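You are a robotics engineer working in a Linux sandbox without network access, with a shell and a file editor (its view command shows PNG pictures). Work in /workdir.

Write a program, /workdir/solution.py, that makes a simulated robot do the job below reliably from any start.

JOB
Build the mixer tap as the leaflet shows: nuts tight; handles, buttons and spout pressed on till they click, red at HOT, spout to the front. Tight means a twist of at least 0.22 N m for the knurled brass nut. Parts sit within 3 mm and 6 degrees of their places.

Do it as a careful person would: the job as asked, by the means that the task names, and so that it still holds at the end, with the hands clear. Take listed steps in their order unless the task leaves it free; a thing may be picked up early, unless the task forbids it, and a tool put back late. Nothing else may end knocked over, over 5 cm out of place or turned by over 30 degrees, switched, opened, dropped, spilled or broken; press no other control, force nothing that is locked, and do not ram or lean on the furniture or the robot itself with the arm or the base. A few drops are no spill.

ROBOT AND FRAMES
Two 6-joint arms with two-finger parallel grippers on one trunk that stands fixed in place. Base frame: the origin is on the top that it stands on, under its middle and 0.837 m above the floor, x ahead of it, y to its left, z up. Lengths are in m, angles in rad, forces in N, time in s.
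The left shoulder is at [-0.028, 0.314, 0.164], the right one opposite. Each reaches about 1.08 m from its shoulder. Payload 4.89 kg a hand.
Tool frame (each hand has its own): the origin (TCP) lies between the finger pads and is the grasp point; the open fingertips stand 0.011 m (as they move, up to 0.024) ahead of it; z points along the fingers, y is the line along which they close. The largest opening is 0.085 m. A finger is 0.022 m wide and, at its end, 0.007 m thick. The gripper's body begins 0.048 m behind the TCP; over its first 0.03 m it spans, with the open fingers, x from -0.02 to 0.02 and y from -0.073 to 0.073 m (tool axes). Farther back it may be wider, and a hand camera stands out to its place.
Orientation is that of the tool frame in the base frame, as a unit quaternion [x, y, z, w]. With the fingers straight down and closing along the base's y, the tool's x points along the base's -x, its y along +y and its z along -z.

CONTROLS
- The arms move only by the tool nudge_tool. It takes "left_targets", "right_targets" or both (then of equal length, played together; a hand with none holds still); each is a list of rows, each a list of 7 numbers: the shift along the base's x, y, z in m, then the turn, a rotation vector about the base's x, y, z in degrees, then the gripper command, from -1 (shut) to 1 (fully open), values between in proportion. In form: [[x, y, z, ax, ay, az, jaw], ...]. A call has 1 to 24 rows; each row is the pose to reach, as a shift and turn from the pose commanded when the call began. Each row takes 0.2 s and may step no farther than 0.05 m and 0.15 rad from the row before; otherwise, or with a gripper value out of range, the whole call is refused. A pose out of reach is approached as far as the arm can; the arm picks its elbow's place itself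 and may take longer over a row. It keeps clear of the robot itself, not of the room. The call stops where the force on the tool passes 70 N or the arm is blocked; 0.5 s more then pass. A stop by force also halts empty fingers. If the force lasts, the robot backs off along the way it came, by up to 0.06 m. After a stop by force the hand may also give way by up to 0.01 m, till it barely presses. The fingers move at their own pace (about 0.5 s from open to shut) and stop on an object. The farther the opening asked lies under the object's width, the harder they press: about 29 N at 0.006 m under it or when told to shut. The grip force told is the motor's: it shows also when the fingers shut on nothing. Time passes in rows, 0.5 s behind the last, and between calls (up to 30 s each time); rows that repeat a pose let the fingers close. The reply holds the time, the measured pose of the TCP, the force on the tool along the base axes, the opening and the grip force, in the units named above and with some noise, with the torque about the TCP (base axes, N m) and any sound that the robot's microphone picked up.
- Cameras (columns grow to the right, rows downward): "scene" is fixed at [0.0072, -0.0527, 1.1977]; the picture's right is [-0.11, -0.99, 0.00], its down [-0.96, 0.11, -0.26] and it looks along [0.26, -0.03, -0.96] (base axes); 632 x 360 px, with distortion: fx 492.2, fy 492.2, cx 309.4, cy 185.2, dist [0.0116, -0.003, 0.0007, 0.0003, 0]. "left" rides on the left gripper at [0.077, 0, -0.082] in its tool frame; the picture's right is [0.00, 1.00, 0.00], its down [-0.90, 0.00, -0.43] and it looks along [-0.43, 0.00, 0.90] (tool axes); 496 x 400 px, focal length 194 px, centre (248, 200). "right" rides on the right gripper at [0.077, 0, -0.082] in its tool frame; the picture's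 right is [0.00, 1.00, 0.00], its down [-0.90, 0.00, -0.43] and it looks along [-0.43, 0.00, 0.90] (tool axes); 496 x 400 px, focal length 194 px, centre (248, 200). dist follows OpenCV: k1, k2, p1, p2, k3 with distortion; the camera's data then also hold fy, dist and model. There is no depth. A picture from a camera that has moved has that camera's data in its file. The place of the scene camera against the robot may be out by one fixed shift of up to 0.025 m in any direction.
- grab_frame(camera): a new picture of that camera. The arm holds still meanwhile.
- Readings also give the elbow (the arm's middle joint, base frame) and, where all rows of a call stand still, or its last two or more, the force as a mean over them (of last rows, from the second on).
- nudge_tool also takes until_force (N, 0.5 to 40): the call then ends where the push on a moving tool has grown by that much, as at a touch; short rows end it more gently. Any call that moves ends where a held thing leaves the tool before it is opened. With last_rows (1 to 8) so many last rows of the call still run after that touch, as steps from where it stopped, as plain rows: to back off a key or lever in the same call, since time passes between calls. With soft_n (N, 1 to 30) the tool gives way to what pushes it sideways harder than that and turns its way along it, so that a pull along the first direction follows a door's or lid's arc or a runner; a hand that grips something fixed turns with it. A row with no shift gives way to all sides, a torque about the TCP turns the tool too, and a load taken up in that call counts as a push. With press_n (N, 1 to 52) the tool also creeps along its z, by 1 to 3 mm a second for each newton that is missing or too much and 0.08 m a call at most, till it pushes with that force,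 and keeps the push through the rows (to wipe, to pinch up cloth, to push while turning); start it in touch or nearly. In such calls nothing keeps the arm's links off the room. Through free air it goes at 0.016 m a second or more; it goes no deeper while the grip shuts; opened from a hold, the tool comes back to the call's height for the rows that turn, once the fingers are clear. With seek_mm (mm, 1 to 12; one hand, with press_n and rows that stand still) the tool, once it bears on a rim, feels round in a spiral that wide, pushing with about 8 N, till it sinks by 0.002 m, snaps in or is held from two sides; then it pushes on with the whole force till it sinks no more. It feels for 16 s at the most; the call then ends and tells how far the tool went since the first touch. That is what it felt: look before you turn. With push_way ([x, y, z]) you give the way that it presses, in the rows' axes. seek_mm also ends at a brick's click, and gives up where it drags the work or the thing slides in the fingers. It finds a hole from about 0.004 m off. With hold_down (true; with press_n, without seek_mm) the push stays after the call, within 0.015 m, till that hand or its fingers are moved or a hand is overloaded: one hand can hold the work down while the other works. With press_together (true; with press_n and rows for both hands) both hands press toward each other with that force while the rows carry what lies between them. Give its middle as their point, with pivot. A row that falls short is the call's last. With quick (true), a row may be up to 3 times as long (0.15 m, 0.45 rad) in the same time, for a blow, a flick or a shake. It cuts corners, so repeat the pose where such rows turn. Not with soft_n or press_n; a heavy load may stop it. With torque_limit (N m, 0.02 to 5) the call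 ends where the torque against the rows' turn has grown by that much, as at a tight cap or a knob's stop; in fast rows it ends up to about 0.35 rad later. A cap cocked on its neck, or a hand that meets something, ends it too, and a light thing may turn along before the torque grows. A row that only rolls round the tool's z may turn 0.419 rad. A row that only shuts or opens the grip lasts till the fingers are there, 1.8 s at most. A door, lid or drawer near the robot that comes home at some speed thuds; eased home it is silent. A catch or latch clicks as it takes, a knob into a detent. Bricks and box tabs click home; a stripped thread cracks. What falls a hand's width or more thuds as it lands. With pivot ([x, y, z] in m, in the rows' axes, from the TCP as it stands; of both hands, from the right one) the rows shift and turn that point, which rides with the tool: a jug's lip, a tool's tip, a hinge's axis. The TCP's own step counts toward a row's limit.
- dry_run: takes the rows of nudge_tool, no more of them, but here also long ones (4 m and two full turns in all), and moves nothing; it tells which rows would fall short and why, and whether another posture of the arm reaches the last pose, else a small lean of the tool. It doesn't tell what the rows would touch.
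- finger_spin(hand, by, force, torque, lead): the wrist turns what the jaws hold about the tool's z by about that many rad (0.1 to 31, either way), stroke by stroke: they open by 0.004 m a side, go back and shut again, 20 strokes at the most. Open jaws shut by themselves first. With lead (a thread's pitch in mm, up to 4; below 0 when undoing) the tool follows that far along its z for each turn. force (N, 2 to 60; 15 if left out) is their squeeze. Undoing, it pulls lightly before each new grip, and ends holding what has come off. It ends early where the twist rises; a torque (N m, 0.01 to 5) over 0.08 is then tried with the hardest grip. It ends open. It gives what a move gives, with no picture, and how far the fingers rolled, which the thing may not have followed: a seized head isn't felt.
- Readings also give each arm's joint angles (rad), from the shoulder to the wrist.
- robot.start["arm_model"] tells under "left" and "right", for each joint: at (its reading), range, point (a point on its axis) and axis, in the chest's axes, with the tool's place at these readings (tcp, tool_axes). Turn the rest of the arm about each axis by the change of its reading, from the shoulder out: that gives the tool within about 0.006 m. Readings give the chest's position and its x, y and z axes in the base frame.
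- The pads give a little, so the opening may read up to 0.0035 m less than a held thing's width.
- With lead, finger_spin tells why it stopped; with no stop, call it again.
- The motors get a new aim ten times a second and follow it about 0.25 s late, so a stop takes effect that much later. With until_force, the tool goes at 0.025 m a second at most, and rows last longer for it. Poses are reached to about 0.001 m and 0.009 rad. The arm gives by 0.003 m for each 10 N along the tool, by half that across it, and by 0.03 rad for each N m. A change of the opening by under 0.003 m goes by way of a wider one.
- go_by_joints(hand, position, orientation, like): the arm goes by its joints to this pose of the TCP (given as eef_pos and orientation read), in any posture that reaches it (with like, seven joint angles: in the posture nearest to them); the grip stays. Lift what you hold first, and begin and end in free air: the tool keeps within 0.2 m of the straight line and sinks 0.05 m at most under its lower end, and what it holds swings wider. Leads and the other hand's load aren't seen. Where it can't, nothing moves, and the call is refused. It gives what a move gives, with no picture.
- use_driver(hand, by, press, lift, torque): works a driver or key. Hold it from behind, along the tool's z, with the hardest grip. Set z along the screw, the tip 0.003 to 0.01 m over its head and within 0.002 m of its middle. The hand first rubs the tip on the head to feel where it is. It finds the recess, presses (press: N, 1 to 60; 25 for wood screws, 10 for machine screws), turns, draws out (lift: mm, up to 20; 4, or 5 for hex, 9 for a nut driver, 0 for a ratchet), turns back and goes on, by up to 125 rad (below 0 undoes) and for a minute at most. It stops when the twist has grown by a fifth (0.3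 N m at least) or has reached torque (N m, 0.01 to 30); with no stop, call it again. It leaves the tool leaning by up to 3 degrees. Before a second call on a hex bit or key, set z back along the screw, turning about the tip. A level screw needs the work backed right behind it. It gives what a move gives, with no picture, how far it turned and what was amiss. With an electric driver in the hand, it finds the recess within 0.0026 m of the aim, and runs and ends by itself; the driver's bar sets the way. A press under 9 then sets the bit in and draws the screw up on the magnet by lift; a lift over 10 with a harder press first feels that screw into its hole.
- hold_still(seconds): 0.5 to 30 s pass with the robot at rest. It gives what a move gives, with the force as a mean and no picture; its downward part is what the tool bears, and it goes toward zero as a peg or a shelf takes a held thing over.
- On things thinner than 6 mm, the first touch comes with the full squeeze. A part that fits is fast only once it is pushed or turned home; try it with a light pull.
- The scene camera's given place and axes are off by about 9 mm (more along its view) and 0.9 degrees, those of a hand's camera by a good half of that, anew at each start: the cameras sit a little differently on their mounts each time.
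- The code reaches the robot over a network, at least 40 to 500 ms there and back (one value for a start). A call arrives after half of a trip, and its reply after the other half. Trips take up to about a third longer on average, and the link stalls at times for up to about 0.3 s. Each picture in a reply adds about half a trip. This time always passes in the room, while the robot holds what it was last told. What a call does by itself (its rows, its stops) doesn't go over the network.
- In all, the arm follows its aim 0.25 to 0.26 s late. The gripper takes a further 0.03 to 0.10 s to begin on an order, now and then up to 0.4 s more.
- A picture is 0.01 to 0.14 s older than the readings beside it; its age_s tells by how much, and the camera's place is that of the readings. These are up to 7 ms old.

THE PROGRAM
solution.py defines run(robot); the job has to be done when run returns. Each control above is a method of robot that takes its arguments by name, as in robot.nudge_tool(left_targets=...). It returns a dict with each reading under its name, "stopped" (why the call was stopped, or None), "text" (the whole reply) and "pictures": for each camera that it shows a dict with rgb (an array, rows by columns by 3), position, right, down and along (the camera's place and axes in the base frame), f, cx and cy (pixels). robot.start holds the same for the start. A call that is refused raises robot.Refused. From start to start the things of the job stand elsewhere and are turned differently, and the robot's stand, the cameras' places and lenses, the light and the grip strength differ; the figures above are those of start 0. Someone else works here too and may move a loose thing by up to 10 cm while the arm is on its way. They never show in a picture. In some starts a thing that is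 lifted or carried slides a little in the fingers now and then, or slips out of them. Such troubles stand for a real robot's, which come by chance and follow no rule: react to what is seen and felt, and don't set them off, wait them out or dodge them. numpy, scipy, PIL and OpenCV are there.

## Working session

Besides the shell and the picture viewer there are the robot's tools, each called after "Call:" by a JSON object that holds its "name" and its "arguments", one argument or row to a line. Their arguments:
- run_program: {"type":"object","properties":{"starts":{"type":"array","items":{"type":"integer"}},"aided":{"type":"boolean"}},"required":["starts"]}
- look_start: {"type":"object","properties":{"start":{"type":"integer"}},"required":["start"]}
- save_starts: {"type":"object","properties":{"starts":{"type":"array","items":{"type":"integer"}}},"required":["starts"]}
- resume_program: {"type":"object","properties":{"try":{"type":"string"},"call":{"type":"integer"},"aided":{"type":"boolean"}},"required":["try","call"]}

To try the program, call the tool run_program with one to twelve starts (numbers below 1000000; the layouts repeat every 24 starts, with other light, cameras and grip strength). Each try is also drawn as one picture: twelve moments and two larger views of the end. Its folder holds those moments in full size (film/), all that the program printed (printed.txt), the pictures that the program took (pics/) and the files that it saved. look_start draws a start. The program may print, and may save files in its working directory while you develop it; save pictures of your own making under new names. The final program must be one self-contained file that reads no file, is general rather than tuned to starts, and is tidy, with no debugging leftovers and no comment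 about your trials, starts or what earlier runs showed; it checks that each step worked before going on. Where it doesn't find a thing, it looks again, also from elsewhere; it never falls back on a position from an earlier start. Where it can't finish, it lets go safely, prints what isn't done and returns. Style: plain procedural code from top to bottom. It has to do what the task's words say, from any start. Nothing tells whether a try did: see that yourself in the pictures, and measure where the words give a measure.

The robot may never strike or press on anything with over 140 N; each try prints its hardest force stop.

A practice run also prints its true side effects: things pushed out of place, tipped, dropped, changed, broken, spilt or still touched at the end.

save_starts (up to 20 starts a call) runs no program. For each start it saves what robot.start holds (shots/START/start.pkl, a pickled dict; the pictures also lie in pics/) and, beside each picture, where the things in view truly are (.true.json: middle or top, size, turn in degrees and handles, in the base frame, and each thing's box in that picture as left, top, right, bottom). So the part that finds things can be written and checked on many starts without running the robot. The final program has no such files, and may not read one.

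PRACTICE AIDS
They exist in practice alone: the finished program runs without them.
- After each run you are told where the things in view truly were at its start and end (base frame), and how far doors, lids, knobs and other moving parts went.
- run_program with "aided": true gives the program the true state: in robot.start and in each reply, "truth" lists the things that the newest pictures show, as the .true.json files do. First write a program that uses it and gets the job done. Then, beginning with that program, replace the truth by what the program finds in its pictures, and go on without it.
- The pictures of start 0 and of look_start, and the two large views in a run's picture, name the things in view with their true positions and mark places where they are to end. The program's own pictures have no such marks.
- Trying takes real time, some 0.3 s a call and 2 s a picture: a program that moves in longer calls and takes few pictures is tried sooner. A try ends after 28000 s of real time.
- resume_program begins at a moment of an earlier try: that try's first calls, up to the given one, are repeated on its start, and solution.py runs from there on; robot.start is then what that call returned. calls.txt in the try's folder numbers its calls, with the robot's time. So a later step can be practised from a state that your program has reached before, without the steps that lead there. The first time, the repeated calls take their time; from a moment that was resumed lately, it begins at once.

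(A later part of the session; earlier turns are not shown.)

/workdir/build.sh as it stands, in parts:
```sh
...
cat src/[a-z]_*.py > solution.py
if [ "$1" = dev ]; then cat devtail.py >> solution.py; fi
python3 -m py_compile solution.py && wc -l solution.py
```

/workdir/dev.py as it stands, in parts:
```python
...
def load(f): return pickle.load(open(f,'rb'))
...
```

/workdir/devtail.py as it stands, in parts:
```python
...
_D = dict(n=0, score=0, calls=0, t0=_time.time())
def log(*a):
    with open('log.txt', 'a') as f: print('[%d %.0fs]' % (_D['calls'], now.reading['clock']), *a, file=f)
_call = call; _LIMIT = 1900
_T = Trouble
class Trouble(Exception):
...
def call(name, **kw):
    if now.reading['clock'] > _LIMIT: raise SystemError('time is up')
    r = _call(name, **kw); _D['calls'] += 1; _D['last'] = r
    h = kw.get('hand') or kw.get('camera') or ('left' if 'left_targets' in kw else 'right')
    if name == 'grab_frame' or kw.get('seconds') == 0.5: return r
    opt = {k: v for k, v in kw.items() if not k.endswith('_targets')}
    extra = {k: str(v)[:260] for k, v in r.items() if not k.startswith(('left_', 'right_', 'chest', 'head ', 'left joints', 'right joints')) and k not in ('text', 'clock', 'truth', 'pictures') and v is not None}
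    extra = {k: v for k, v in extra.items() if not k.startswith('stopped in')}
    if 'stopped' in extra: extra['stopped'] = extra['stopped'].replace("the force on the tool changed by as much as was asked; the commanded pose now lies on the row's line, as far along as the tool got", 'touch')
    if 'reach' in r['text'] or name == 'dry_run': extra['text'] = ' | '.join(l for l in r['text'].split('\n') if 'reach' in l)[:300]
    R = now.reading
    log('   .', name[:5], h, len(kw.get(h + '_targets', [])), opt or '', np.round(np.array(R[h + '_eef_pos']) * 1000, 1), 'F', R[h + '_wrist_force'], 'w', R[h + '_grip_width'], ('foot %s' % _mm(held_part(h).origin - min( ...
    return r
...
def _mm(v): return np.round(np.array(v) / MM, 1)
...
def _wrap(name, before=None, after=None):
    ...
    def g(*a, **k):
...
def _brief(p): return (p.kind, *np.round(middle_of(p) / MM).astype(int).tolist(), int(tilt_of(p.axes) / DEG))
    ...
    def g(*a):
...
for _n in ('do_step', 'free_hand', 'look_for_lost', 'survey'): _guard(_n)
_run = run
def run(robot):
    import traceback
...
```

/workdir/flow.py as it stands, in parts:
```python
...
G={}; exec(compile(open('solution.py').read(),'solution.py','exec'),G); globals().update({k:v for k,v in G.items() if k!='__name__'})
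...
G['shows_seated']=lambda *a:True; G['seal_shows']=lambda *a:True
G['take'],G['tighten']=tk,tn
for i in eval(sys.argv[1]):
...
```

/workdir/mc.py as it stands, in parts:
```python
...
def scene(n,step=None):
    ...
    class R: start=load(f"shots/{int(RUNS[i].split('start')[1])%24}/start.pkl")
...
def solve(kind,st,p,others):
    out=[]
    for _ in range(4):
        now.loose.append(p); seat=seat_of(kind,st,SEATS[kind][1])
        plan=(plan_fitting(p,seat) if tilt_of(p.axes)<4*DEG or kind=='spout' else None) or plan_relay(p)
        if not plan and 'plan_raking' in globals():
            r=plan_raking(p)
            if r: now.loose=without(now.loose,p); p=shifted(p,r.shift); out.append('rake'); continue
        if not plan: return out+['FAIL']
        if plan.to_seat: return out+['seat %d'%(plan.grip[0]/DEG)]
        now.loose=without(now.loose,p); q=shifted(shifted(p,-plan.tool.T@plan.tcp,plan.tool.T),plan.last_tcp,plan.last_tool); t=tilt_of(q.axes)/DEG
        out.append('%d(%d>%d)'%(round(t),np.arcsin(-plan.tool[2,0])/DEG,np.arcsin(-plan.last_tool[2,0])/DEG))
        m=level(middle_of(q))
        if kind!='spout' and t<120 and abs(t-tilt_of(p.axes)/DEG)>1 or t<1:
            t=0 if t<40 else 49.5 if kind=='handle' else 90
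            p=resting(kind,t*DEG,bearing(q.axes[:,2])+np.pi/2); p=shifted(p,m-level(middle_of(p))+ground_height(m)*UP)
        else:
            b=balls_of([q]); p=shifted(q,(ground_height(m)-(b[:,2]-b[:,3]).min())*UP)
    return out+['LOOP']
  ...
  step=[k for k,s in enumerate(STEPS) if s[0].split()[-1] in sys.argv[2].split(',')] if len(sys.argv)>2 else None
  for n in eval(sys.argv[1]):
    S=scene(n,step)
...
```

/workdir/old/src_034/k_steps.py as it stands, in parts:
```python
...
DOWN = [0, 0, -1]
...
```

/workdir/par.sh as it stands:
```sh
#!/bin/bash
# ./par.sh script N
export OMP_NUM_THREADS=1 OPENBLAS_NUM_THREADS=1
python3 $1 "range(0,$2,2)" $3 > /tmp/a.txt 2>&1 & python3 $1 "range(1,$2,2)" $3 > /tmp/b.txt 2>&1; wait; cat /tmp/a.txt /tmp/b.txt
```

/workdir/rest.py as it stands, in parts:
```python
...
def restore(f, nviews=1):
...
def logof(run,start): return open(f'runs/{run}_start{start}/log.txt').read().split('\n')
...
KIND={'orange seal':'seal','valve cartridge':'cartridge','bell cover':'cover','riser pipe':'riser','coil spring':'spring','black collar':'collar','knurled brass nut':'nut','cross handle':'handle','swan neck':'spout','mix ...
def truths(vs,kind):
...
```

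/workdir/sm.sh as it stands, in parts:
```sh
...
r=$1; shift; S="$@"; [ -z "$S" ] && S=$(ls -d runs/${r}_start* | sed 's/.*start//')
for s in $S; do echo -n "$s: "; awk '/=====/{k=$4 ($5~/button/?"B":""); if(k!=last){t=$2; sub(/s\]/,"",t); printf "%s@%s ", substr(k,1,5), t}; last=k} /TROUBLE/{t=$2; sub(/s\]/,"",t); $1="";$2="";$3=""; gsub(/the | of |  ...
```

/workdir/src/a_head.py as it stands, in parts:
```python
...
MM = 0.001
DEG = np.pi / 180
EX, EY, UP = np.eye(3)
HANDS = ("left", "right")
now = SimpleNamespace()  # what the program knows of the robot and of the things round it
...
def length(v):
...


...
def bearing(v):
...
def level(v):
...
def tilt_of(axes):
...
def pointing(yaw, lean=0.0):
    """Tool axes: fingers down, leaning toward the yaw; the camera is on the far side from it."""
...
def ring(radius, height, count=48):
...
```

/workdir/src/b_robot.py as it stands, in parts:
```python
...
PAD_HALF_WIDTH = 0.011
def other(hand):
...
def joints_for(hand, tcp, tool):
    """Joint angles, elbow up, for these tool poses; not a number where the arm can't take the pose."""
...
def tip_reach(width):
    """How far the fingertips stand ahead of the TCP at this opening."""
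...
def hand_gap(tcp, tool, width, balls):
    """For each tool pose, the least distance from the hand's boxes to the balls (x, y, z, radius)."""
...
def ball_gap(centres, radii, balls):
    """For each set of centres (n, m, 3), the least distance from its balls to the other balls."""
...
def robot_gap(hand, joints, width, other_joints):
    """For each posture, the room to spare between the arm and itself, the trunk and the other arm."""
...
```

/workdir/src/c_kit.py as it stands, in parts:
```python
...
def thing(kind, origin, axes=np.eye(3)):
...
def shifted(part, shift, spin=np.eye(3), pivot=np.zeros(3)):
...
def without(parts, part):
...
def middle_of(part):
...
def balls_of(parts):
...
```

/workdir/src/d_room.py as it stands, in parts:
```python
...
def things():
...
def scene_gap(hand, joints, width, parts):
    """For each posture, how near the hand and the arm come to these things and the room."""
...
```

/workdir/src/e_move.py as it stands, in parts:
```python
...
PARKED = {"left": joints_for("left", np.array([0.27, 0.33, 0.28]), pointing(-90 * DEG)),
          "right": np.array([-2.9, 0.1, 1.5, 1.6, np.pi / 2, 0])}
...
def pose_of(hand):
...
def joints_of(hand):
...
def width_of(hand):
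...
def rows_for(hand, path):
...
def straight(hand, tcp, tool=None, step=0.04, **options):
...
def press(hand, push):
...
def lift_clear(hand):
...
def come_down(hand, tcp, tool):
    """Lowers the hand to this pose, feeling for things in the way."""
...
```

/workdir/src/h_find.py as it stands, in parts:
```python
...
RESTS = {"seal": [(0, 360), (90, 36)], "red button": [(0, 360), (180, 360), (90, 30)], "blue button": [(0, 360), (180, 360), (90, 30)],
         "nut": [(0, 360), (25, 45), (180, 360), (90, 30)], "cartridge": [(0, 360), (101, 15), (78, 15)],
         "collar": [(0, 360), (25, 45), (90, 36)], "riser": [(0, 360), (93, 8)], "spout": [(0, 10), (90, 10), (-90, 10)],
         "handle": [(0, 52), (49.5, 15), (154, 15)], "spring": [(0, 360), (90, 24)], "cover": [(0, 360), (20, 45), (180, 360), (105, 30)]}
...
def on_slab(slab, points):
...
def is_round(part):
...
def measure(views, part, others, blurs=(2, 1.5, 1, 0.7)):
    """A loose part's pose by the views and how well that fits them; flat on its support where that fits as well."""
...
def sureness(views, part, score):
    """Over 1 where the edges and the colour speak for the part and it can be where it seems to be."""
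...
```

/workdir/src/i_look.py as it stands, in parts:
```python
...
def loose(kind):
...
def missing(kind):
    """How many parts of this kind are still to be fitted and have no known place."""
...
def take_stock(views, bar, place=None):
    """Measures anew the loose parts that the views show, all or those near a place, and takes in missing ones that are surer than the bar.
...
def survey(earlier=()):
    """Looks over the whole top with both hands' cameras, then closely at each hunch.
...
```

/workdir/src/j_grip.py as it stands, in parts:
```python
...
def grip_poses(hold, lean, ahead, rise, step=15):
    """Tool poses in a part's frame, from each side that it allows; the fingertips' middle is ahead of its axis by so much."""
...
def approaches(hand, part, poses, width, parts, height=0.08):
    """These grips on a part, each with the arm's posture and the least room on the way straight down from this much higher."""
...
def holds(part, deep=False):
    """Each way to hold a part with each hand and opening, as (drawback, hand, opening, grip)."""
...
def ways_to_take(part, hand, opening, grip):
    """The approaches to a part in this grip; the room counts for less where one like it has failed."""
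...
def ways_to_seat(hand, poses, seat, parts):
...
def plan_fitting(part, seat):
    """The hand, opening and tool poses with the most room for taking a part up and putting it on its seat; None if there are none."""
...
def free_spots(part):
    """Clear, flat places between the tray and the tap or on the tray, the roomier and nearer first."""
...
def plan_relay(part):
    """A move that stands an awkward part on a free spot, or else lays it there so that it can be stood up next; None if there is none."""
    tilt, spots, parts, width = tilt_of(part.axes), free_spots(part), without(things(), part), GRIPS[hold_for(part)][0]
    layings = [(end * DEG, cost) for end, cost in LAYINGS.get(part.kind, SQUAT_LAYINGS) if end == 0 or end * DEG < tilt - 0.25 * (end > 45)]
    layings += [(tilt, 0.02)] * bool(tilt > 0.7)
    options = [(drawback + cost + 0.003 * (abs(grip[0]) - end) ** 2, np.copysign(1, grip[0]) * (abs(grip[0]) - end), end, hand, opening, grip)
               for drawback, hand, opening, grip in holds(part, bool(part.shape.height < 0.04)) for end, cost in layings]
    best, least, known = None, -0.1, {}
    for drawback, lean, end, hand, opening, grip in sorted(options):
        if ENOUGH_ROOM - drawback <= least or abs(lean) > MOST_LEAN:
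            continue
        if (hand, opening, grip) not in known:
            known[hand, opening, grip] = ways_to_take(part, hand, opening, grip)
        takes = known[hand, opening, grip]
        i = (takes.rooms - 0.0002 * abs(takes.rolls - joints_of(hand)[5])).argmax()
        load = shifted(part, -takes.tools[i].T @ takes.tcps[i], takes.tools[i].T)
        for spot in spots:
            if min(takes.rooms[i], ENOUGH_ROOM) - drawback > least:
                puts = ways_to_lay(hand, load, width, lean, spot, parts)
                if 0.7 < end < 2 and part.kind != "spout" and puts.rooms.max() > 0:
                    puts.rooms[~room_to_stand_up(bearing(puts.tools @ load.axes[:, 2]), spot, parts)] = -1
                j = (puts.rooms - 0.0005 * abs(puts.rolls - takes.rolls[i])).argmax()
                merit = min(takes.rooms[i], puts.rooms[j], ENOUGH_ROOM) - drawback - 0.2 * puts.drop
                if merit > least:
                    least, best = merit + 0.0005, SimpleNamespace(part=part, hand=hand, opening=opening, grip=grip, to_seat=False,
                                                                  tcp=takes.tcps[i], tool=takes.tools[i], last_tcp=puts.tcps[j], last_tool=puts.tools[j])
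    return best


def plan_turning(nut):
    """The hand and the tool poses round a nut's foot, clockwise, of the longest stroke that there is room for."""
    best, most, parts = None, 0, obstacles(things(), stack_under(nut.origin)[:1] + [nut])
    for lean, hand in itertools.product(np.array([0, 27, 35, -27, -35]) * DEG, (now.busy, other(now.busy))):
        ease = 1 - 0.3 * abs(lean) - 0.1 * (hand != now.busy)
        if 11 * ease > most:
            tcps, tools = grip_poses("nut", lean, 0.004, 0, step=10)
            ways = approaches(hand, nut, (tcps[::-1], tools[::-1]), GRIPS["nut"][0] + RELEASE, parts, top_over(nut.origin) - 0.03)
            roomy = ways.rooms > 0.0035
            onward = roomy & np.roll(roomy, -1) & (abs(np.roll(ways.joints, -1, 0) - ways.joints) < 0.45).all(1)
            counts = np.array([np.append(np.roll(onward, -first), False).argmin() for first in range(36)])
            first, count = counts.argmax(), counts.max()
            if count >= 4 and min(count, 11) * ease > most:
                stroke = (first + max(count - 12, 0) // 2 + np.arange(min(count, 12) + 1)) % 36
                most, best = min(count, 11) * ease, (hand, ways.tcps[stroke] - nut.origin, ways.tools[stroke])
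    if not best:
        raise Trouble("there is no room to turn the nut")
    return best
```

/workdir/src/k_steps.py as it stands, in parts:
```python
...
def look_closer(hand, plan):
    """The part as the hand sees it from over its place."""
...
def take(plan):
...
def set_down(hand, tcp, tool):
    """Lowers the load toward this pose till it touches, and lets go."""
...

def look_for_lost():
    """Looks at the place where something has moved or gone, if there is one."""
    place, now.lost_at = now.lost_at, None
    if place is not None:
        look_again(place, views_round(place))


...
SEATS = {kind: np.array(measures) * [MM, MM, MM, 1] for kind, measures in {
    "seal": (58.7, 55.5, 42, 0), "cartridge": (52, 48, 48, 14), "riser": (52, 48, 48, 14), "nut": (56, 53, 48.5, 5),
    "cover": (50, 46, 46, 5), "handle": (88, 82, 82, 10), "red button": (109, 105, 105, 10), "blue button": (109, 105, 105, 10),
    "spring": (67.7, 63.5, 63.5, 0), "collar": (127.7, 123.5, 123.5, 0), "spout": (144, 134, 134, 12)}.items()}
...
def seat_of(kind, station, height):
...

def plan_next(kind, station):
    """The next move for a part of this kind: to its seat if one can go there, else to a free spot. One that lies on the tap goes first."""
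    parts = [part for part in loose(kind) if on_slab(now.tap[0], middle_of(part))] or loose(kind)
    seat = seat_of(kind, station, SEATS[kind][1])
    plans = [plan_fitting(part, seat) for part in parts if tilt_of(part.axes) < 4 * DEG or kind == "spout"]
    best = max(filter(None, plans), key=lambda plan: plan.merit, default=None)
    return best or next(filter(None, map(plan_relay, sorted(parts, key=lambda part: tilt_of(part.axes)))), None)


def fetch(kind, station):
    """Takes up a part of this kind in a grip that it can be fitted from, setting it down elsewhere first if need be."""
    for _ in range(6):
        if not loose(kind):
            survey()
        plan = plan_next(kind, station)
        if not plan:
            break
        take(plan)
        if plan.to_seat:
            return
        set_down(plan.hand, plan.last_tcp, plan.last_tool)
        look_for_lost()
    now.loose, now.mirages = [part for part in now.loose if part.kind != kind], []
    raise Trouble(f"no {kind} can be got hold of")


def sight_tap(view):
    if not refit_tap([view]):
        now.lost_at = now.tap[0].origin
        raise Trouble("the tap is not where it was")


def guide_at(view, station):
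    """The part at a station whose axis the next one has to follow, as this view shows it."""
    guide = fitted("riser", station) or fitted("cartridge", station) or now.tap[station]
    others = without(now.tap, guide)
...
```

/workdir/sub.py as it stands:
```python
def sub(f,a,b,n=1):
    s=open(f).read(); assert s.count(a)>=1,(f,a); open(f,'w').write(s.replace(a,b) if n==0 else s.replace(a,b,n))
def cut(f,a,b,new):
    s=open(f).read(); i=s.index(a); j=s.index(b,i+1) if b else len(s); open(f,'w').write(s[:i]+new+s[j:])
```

```bash
cd /workdir && python3 - <<'EOF'
from sub import *
sub('src/j_grip.py',' and part.kind != "spout" and puts.rooms.max() > 0',' and puts.rooms.max() > 0')
EOF
time timeout 280 ./par.sh mc.py 36 spout | sort -k1,1 -k2,2n | sed 's/spout 90 //' | awk '{printf "%s | ", $0} NR%4==0{print ""}'; sed -i 's/for n in eval(sys.argv\[1\]):/for n in eval(sys.argv[1]):\n    n+=int(os.environ.get("OFF",0))/' mc.py; OFF=100 timeout 290 ./par.sh mc.py 60 handle,button > /tmp/mc.txt; wc -l /tmp/mc.txt;  grep "FAIL\|LOOP" /tmp/mc.txt
```

```text
top 0 seat 59 0s | top 1 FAIL 8s | top 15 seat 45 3s | top 16 seat 59 1s | 
top 23 90(0>0) seat 45 6s | top 25 seat 59 3s | top 27 90(0>0) seat 59 3s | top 28 seat -59 2s | 
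top 29 90(0>0) seat 59 3s | top 3 90(0>0) seat 45 6s | top 31 seat 59 1s | top 34 seat 59 1s | 
top 5 seat 45 4s | top 6 90(0>0) seat -59 4s | top 7 seat 59 0s | tray 12 FAIL 94s | 
tray 14 seat 59 0s | tray 17 seat -59 1s | tray 19 seat -59 1s | tray 2 90(-14>-14) seat 45 8s | 
tray 20 seat 59 0s | tray 21 FAIL 29s | tray 24 seat 59 0s | tray 32 FAIL 61s | 
tray 35 seat 59 0s | tray 8 seat 59 5s | 60 /tmp/mc.txt
real	3m7.073s
user	4m15.450s
sys	0m6.309s
```

```bash
cd /workdir && python3 - <<'EOF'
from sub import *
sub('src/j_grip.py','def plan_turning','''def plan_dragging(part):
    """For a part that the fingers can't get round: a hand's pose with the shut fingertips on it, and a shift that frees it."""
    balls, parts, shifts = balls_of([part]), without(things(), part), ring(0.04, 0, 16)
    tops = balls[:, :3] + balls[:, 3:] * UP
    tops = tops[tops[:, 2] > tops[:, 2].max() - 0.005]
    top = tops.mean(0) if is_round(part) else tops[length(level(tops - middle_of(part))).argmin()]
    around = balls_of(parts)
    around = around[around[:, 2] > balls[:, 2].min() + 0.002]
    gaps = np.array([ball_gap(balls[:, :3] + share * shifts[:, None], balls[:, 3], around) for share in (0.15, 0.5, 1)]).T
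    merits = np.minimum(gaps, [0.003, 0.005, 0.04]) @ [5, 3, 1] - 0.2 * length(top + shifts - (now.tray.origin + now.tap[0].origin) / 2)
    for shift, lean, hand in itertools.product(shifts[np.argsort(-merits)[:8]], np.array([0, 15, -15]) * DEG, (now.busy, other(now.busy))):
        tools = pointing(np.arange(24) * 15 * DEG, lean)
        poses = PAD_HALF_WIDTH * abs(np.sin(lean)) * UP - tools[..., 2] * tip_reach(0), tools
        ways = [approaches(hand, thing("seal", top + share * shift), poses, 0, parts) for share in (0, 0.5, 1)]
        rooms = np.min([way.rooms for way in ways], 0)
        best = (rooms - 0.0005 * abs(ways[0].rolls - joints_of(hand)[5])).argmax()
        if rooms[best] > 0:
            return SimpleNamespace(part=part, hand=hand, tcp=ways[0].tcps[best], tool=tools[best], shift=shift)
    return None


def plan_turning''')
f='src/k_steps.py'
sub(f,'def look_for_lost','''def drag(plan):
    hand, now.jaw[plan.hand] = plan.hand, 0.0
    part = look_closer(hand, plan)
    tcp, now.lost_at = plan.tcp + part.origin - plan.part.origin, middle_of(part) + plan.shift / 2
    come_down(hand, tcp + 0.008 * UP, plan.tool)
    if not straight(hand, tcp - 0.008 * UP, step=0.0012, until_force=3):
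        press(hand, 6)
        straight(hand, now.aim[hand][0] + plan.shift, step=0.004, until_force=9)
        now.loose = without(now.loose, part) + [shifted(part, level(pose_of(hand)[0] - tcp))]
    lift_clear(hand)


def look_for_lost''')
cut(f,'def plan_next','def sight_tap','''def fetch(kind, station):
    """Takes up a part of this kind in a grip that it can be fitted from; one that lies on the tap goes first.

    An awkward part is first set down elsewhere, or dragged clear.
    """
    for _ in range(6):
        if not loose(kind):
            survey()
        parts = [part for part in loose(kind) if on_slab(now.tap[0], middle_of(part))] or loose(kind)
        seat = seat_of(kind, station, SEATS[kind][1])
        plans = [plan_fitting(part, seat) for part in parts if tilt_of(part.axes) < 4 * DEG or kind == "spout"]
        if any(plans):
            return take(max(filter(None, plans), key=lambda plan: plan.merit))
        if plan := next(filter(None, map(plan_relay, sorted(parts, key=lambda part: tilt_of(part.axes)))), None):
            take(plan)
            set_down(plan.hand, plan.last_tcp, plan.last_tool)
        elif plan := next(filter(None, map(plan_dragging, parts)), None):
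            drag(plan)
        else:
            break
        look_for_lost()
    now.loose, now.mirages = [part for part in now.loose if part.kind != kind], []
    raise Trouble(f"no {kind} can be got hold of")


''')
sub('mc.py',"'plan_raking' in globals()","1"); sub('mc.py',"plan_raking(p)","plan_dragging(p)")
f='devtail.py'
sub(f,"_run = run\n","""_wrap('drag', before=lambda p: log('DRAG', _brief(p.part), _mm(p.shift)))
_ODDS = {'seal': .05, 'cartridge': .2, 'riser': .3, 'nut': .08, 'cover': .15, 'handle': .22, 'red button': .25, 'blue button': .2, 'spring': .4, 'collar': .3, 'spout': .5}
_play = play
def play(hand, path, **o):
    if now.load and _D.get('inject') and not o and len(path) > 6 and now.plan.to_seat:
        _D['inject'] = False; k = int(_D['rng'].integers(1, min(len(path) - 2, 16)))
        rows = rows_for(hand, path[:k + 2])
        for row in rows[hand + '_targets'][k:]: row[6] = (width_of(hand) + 0.012) / 0.085 * 2 - 1
        log('INJECT', now.load.kind, _mm(path[k][0] + path[k][1] @ now.load.origin)); call('nudge_tool', **rows); now.aim[hand] = path[k + 1]
        path = [path[k + 1]] * 2
    return _play(hand, path, **o)
def _arm(k, s):
    if 'rng' not in _D: _D['rng'] = np.random.default_rng(int(abs(now.mount['left']).sum() * 1e4))
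    if _D.get('armed') != (k, s): _D['armed'] = (k, s); _D['inject'] = _INJECT and _D['rng'].random() < _ODDS[k]
_wrap('fit_part', before=_arm)
_run = run
""")
sub(f,"_LIMIT = 1900","_LIMIT = 2500; _INJECT = True")
sub(f,"'T %.2f' % R[h + '_torque'][2] if _D.get('tight') else ''","'T %.2f' % R[h + '_torque'][2] if _D.get('tight') else ''")
sub('flow.py',"G['take'],G['tighten']=tk,tn","G['take'],G['tighten']=tk,tn; G['_INJECT']=False")
sub('sm.sh','/SET DOWN/{printf "sd "}','/SET DOWN/{printf "sd "} /INJECT/{printf "INJ"} /DRAG/{printf "DRAG "} /PERCHED/{printf "perch? "}')
EOF
sed -i 's/for n in eval(sys.argv\[1\]):/for n in (eval(os.environ["ONLY"])[eval(sys.argv[1])[0]::2] if "ONLY" in os.environ else eval(sys.argv[1])):/' mc.py
ONLY="[1,12,21,32]" ./par.sh mc.py 4 spout;  ONLY="[47,23]" ./par.sh mc.py 4; ./build.sh dev
```

```text
Still running in the background as job /tmp/bash_jobs.1000/fc481d88f7c3 (pid 9926).
```

```bash
cd /workdir && cat > t55.py <<'EOF'
# replay the look-rounds of a run with the present code:  python3 t55.py run start t [nviews]
from rest import *
def rounds(run,start):
    L=logof(run,start); out=[]
    for i,l in enumerate(L):
        m=re.match(r'\[\d+ (\d+)s\] LOOK ROUND \[(.*)\]',l)
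        if m:
            vs=[]
            for x in L[i+1:]:
                if '   view' in x: vs.append(x.split()[-1])
                elif '    . ' not in x and 'TROUBLE' not in x: break
            if vs: out.append((int(m.group(1)),np.array(m.group(2).split(),float)*MM,vs,[y for y in L[:i] if 'TROUBLE' in y or 'SET DOWN' in y][-1].split(']')[1][:40]))
    return out
def terr(p,vs):
    T=[t for v in vs for t in v.truth or [] if KIND.get(t['name'],t['name'])==p.kind]
    if not T: return 'no truth'
    t=min(T,key=lambda t:length(middle_of(p)-t['centre'])); return 'err %.1f tilt %d/%d'%(length(middle_of(p)-t['centre'])/MM,tilt_of(p.axes)/DEG,t['tilt'])
if __name__=='__main__':
  run=sys.argv[2]; starts=[int(d.split('start')[1]) for d in sorted(glob.glob(f'runs/{run}_*'))]
  for k in eval(sys.argv[1]):
    seen=set()
    for t,place,names,why in rounds(run,starts[k]):
        if 'slipped' not in why and 'SET DOWN' not in why and 'not where' not in why: continue
        vs=restore(f'runs/{run}_start{starts[k]}/{names[-1]}.pkl',len(names)); before=list(now.loose); miss=[x for x in RESTS if missing(x)]
        h=take_stock(vs,1.15,place); new=[p for p in now.loose if not any(p is q for q in before)]
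        near=[p for p in new if p.kind in miss or length(level(middle_of(p)-place))<0.03]
        print(starts[k],t,why[1:14],len(vs),[(p.kind,terr(p,vs),'%.2f'%sureness(vs,p,measure(vs,p,without(things(),p))[1])) for p in near],'MISSING' if any(map(missing,RESTS)) else '',[(p.kind,terr(p,vs)) for p in h if missing(p.kind)],[(x,truths(vs,x)) for x in RESTS if missing(x)],flush=True)
EOF
time ./par.sh t55.py 12 035 | sed "s/[][()']//g; s/, / /g; s/  */ /g" | cut -c1-200
```

```text
Traceback most recent call last:
 File "/workdir/t55.py" line 22 in <module>
 for t,place,names,why in roundsrun,startsk:
 ~~~~~~^^^^^^^^^^^^^^^
 File "/workdir/t55.py" line 12 in rounds
 if vs: out.appendintm.group1,np.arraym.group2.split,float*MM,vs,y for y in L:i if TROUBLE in y or SET DOWN in y-1.split1:40
 ~~~~~~~~~~~~~~~~~~~~~~~~~~~~~~~~~~~~~~~~~~~~~~~~~~~~~~~^^^^
IndexError: list index out of range
spout 90 tray 12 rake rake rake rake LOOP 688s
 tilt 0/0 1.78 
317 533 TROUBLE a par 4 nut err 0.6 tilt 180/180 1.36 
317 585 TROUBLE a par 4 nut err 0.5 tilt 0/0 1.49 
317 770 SET DOWN nut 4 nut err 0.8 tilt 180/180 1.31 
317 1152 SET DOWN nut 4 nut err 0.8 tilt 180/180 1.32 
317 1203 TROUBLE a par 4 nut err 0.9 tilt 180/180 1.35 
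321 419 SET DOWN rise 4 riser err 0.7 tilt 0/0 1.47 
321 787 TROUBLE the n 1 nut err 0.8 tilt 0/0 1.31 
321 915 SET DOWN nut 3 nut err 3.4 tilt 81/93 1.19 
324 781 SET DOWN nut 4 nut err 0.8 tilt 0/0 1.44 
326 289 SET DOWN cart 4 cartridge err 1.0 tilt 0/0 1.72 
326 1137 SET DOWN cove 4 cover err 0.6 tilt 0/0 1.05 
326 1232 TROUBLE a par 4 MISSING handle err 424.4 tilt 154/0 handle 377 -491 25 0 -90.0
329 614 TROUBLE a par 4 nut err 0.7 tilt 0/0 1.44 
329 1158 TROUBLE a par 4 handle err 0.8 tilt 153/153 1.44 
real	2m52.688s
user	2m46.862s
sys	0m0.708s
```

```bash
cd /workdir && kill -- -$(cat /tmp/bash_jobs.1000/fc481d88f7c3/pid); cat /tmp/b.txt | tail -3; cat > t54.py <<'EOF'
from mc import *
for n in (12,21,32,1):
    S=scene(n,[17])
    i,kind,st,p,others=S; now.loose.append(p); seat=seat_of(kind,st,SEATS[kind][1]); print(n,'body',round(bearing(now.tap[0].axes[:,0])/DEG),now.tap[0].origin,p.origin,p.axes[:,2],p.axes[:,1],np.array(free_spots(p)).ravel())
    for d,hand,op,grip in holds(p):
        if grip[1:]==(0,0) and op>0.028 and round(abs(grip[0])/DEG) in(60,90):
            print('  ',hand,round(grip[0]/DEG),ways_to_take(p,hand,op,grip).rooms[2:]*1000,ways_to_seat(hand,grip_poses(kind,*grip),seat,without(things(),p)).rooms[2:]*1000,end='')
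    print()
EOF
python3 t54.py | sed 's/-1000\. */x /g; s/  */ /g'
```

```text
326 1232 TROUBLE a par 4 [] MISSING [('handle', 'err 424.4 tilt 154/0')] [('handle', [([377, -491, 25], 0, -90.0)])]
329 614 TROUBLE a par 4 [('nut', 'err 0.7 tilt 0/0', '1.44')]  [] []
329 1158 TROUBLE a par 4 [('handle', 'err 0.8 tilt 153/153', '1.44')]  [] []
12 body -30 [ 0.26 -0.01 0. ] [ 0.43 -0.32 0.02] [-0.8 -0.6 0. ] [0. 0. 1.] [ 0.39 -0.16 0. 0.25 -0.14 0. 0.33 -0.17 0. 0.35 -0.28 0.01]
 left 60 [x x ] [ 10. x ] right 60 [x x ] [x 10.] left -60 [x x ] [10. 10.] right -60 [x x ] [ 10. x ]
21 body -89 [ 0.34 -0.05 0. ] [ 0.46 -0.45 0.02] [-1. 0.07 0. ] [-0. 0. -1.] [ 0.42 -0.43 0.01 0.35 -0.28 0.01 0.41 -0.26 0.01 0.36 -0.43 0.01]
 left 60 [x x ] [10. 10.] right 60 [x x ] [10. 10.] left -60 [x x ] [x 10.] right -60 [x x ] [ 10. x ]
32 body 1 [ 0.25 -0.12 0. ] [ 0.42 -0.41 0.02] [-0.97 -0.22 0. ] [-0. -0. -1.] [ 0.36 -0.48 0.01 0.29 -0.22 0. 0.3 -0.32 0.01 0.36 -0.31 0.01]
 left 60 [x x ] [x 10.] right 60 [x x ] [10. 10.] left -60 [x x ] [ 10. x ] right -60 [x x ] [10. 10.]
1 body -34 [0.29 0.1 0. ] [ 0.27 -0. 0.01] [ 0.98 -0.19 0. ] [ 0. -0. -1.] [ 0.27 -0.06 0. 0.33 -0.07 0. 0.39 -0.07 0. 0.29 -0.11 0. ]
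 left 60 [x x ] [x x ] right 60 [x x ] [x 10.] left -60 [x x ] [ 10. x ] right -60 [x x ] [ 10. x ]
```

```bash
cd /workdir && cat > t54.py <<'EOF'
from mc import *
for n in (12,21,1):
    S=scene(n,[17])
    i,kind,st,p,others=S; now.loose.append(p); print(n,'tray',now.tray.origin,[q.kind for q in now.loose])
    ok=[(round(g[0]/DEG),g[1]*1e3,g[2]*1e3,h[0],op) for d,h,op,g in holds(p) if ways_to_take(p,h,op,g).rooms.max()>0]
    print(len(ok),ok[:4])
    for grip in ((np.pi/2,.0035,0),(np.pi/2,.0035,0.012)):
      tcps,tools=grip_poses('spout',*grip); tcps,tools=p.origin+tcps@p.axes.T,p.axes@tools; k=tools[:,2,2].argmin()
      for h in HANDS:
        q=joints_for(h,tcps[k:k+1],tools[k:k+1]); w=0.024
        print('  ',h,tcps[k],q[0,5].round(2),*['%.1f'%(1e3*x) for x in (robot_gap(h,np.nan_to_num(q),w,PARKED[other(h)])[0],*[hand_gap(tcps[k:k+1],tools[k:k+1],w,balls_of([o]))[0] for o in (now.tray,p,now.tap[0])],scene_gap(h,np.nan_to_num(q),w,[])[0])])
EOF
python3 t54.py | sed 's/np.float64//g'
```

```text
12 tray [ 0.35 -0.36  0.  ] ['spout']
148 [(90, (3.5), (0.0), 'l', (0.03)), (90, (3.5), (0.0), 'l', (0.024)), (90, (3.5), (0.0), 'r', (0.03)), (90, (3.5), (0.0), 'r', (0.024))]
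   left [ 0.38 -0.36  0.04] -1.48 20.0 4.6 1.6 30.0 30.0
   right [ 0.38 -0.36  0.04] 2.26 20.0 4.6 1.6 30.0 30.0
   left [ 0.37 -0.37  0.04] -1.46 20.0 -1.3 -3.0 30.0 30.0
   right [ 0.37 -0.37  0.04] 2.23 20.0 -1.3 -3.0 30.0 30.0
21 tray [ 0.35 -0.35  0.  ] ['spout']
50 [(90, (3.5), (0.0), 'r', (0.024)), (90, (7.0), (0.0), 'r', (0.024)), (105, (3.5), (0.0), 'r', (0.03)), (105, (3.5), (0.0), 'r', (0.024))]
   left [ 0.39 -0.44  0.04] nan 20.0 2.3 1.6 30.0 30.0
   right [ 0.39 -0.44  0.04] 2.73 20.0 2.3 1.6 30.0 30.0
   left [ 0.38 -0.44  0.04] nan 20.0 -0.8 -3.0 30.0 30.0
   right [ 0.38 -0.44  0.04] 2.71 20.0 -0.8 -3.0 30.0 30.0
1 tray [ 0.34 -0.3   0.  ] ['spout']
0 []
   left [ 0.33 -0.02  0.03] 0.56 20.0 30.0 1.6 -3.3 26.0
   right [ 0.33 -0.02  0.03] 0.89 20.0 30.0 1.6 -3.3 26.0
   left [ 0.34 -0.02  0.03] 0.55 20.0 30.0 -3.0 -1.7 26.0
   right [ 0.34 -0.02  0.03] 0.87 20.0 30.0 -3.0 -1.7 26.0
```

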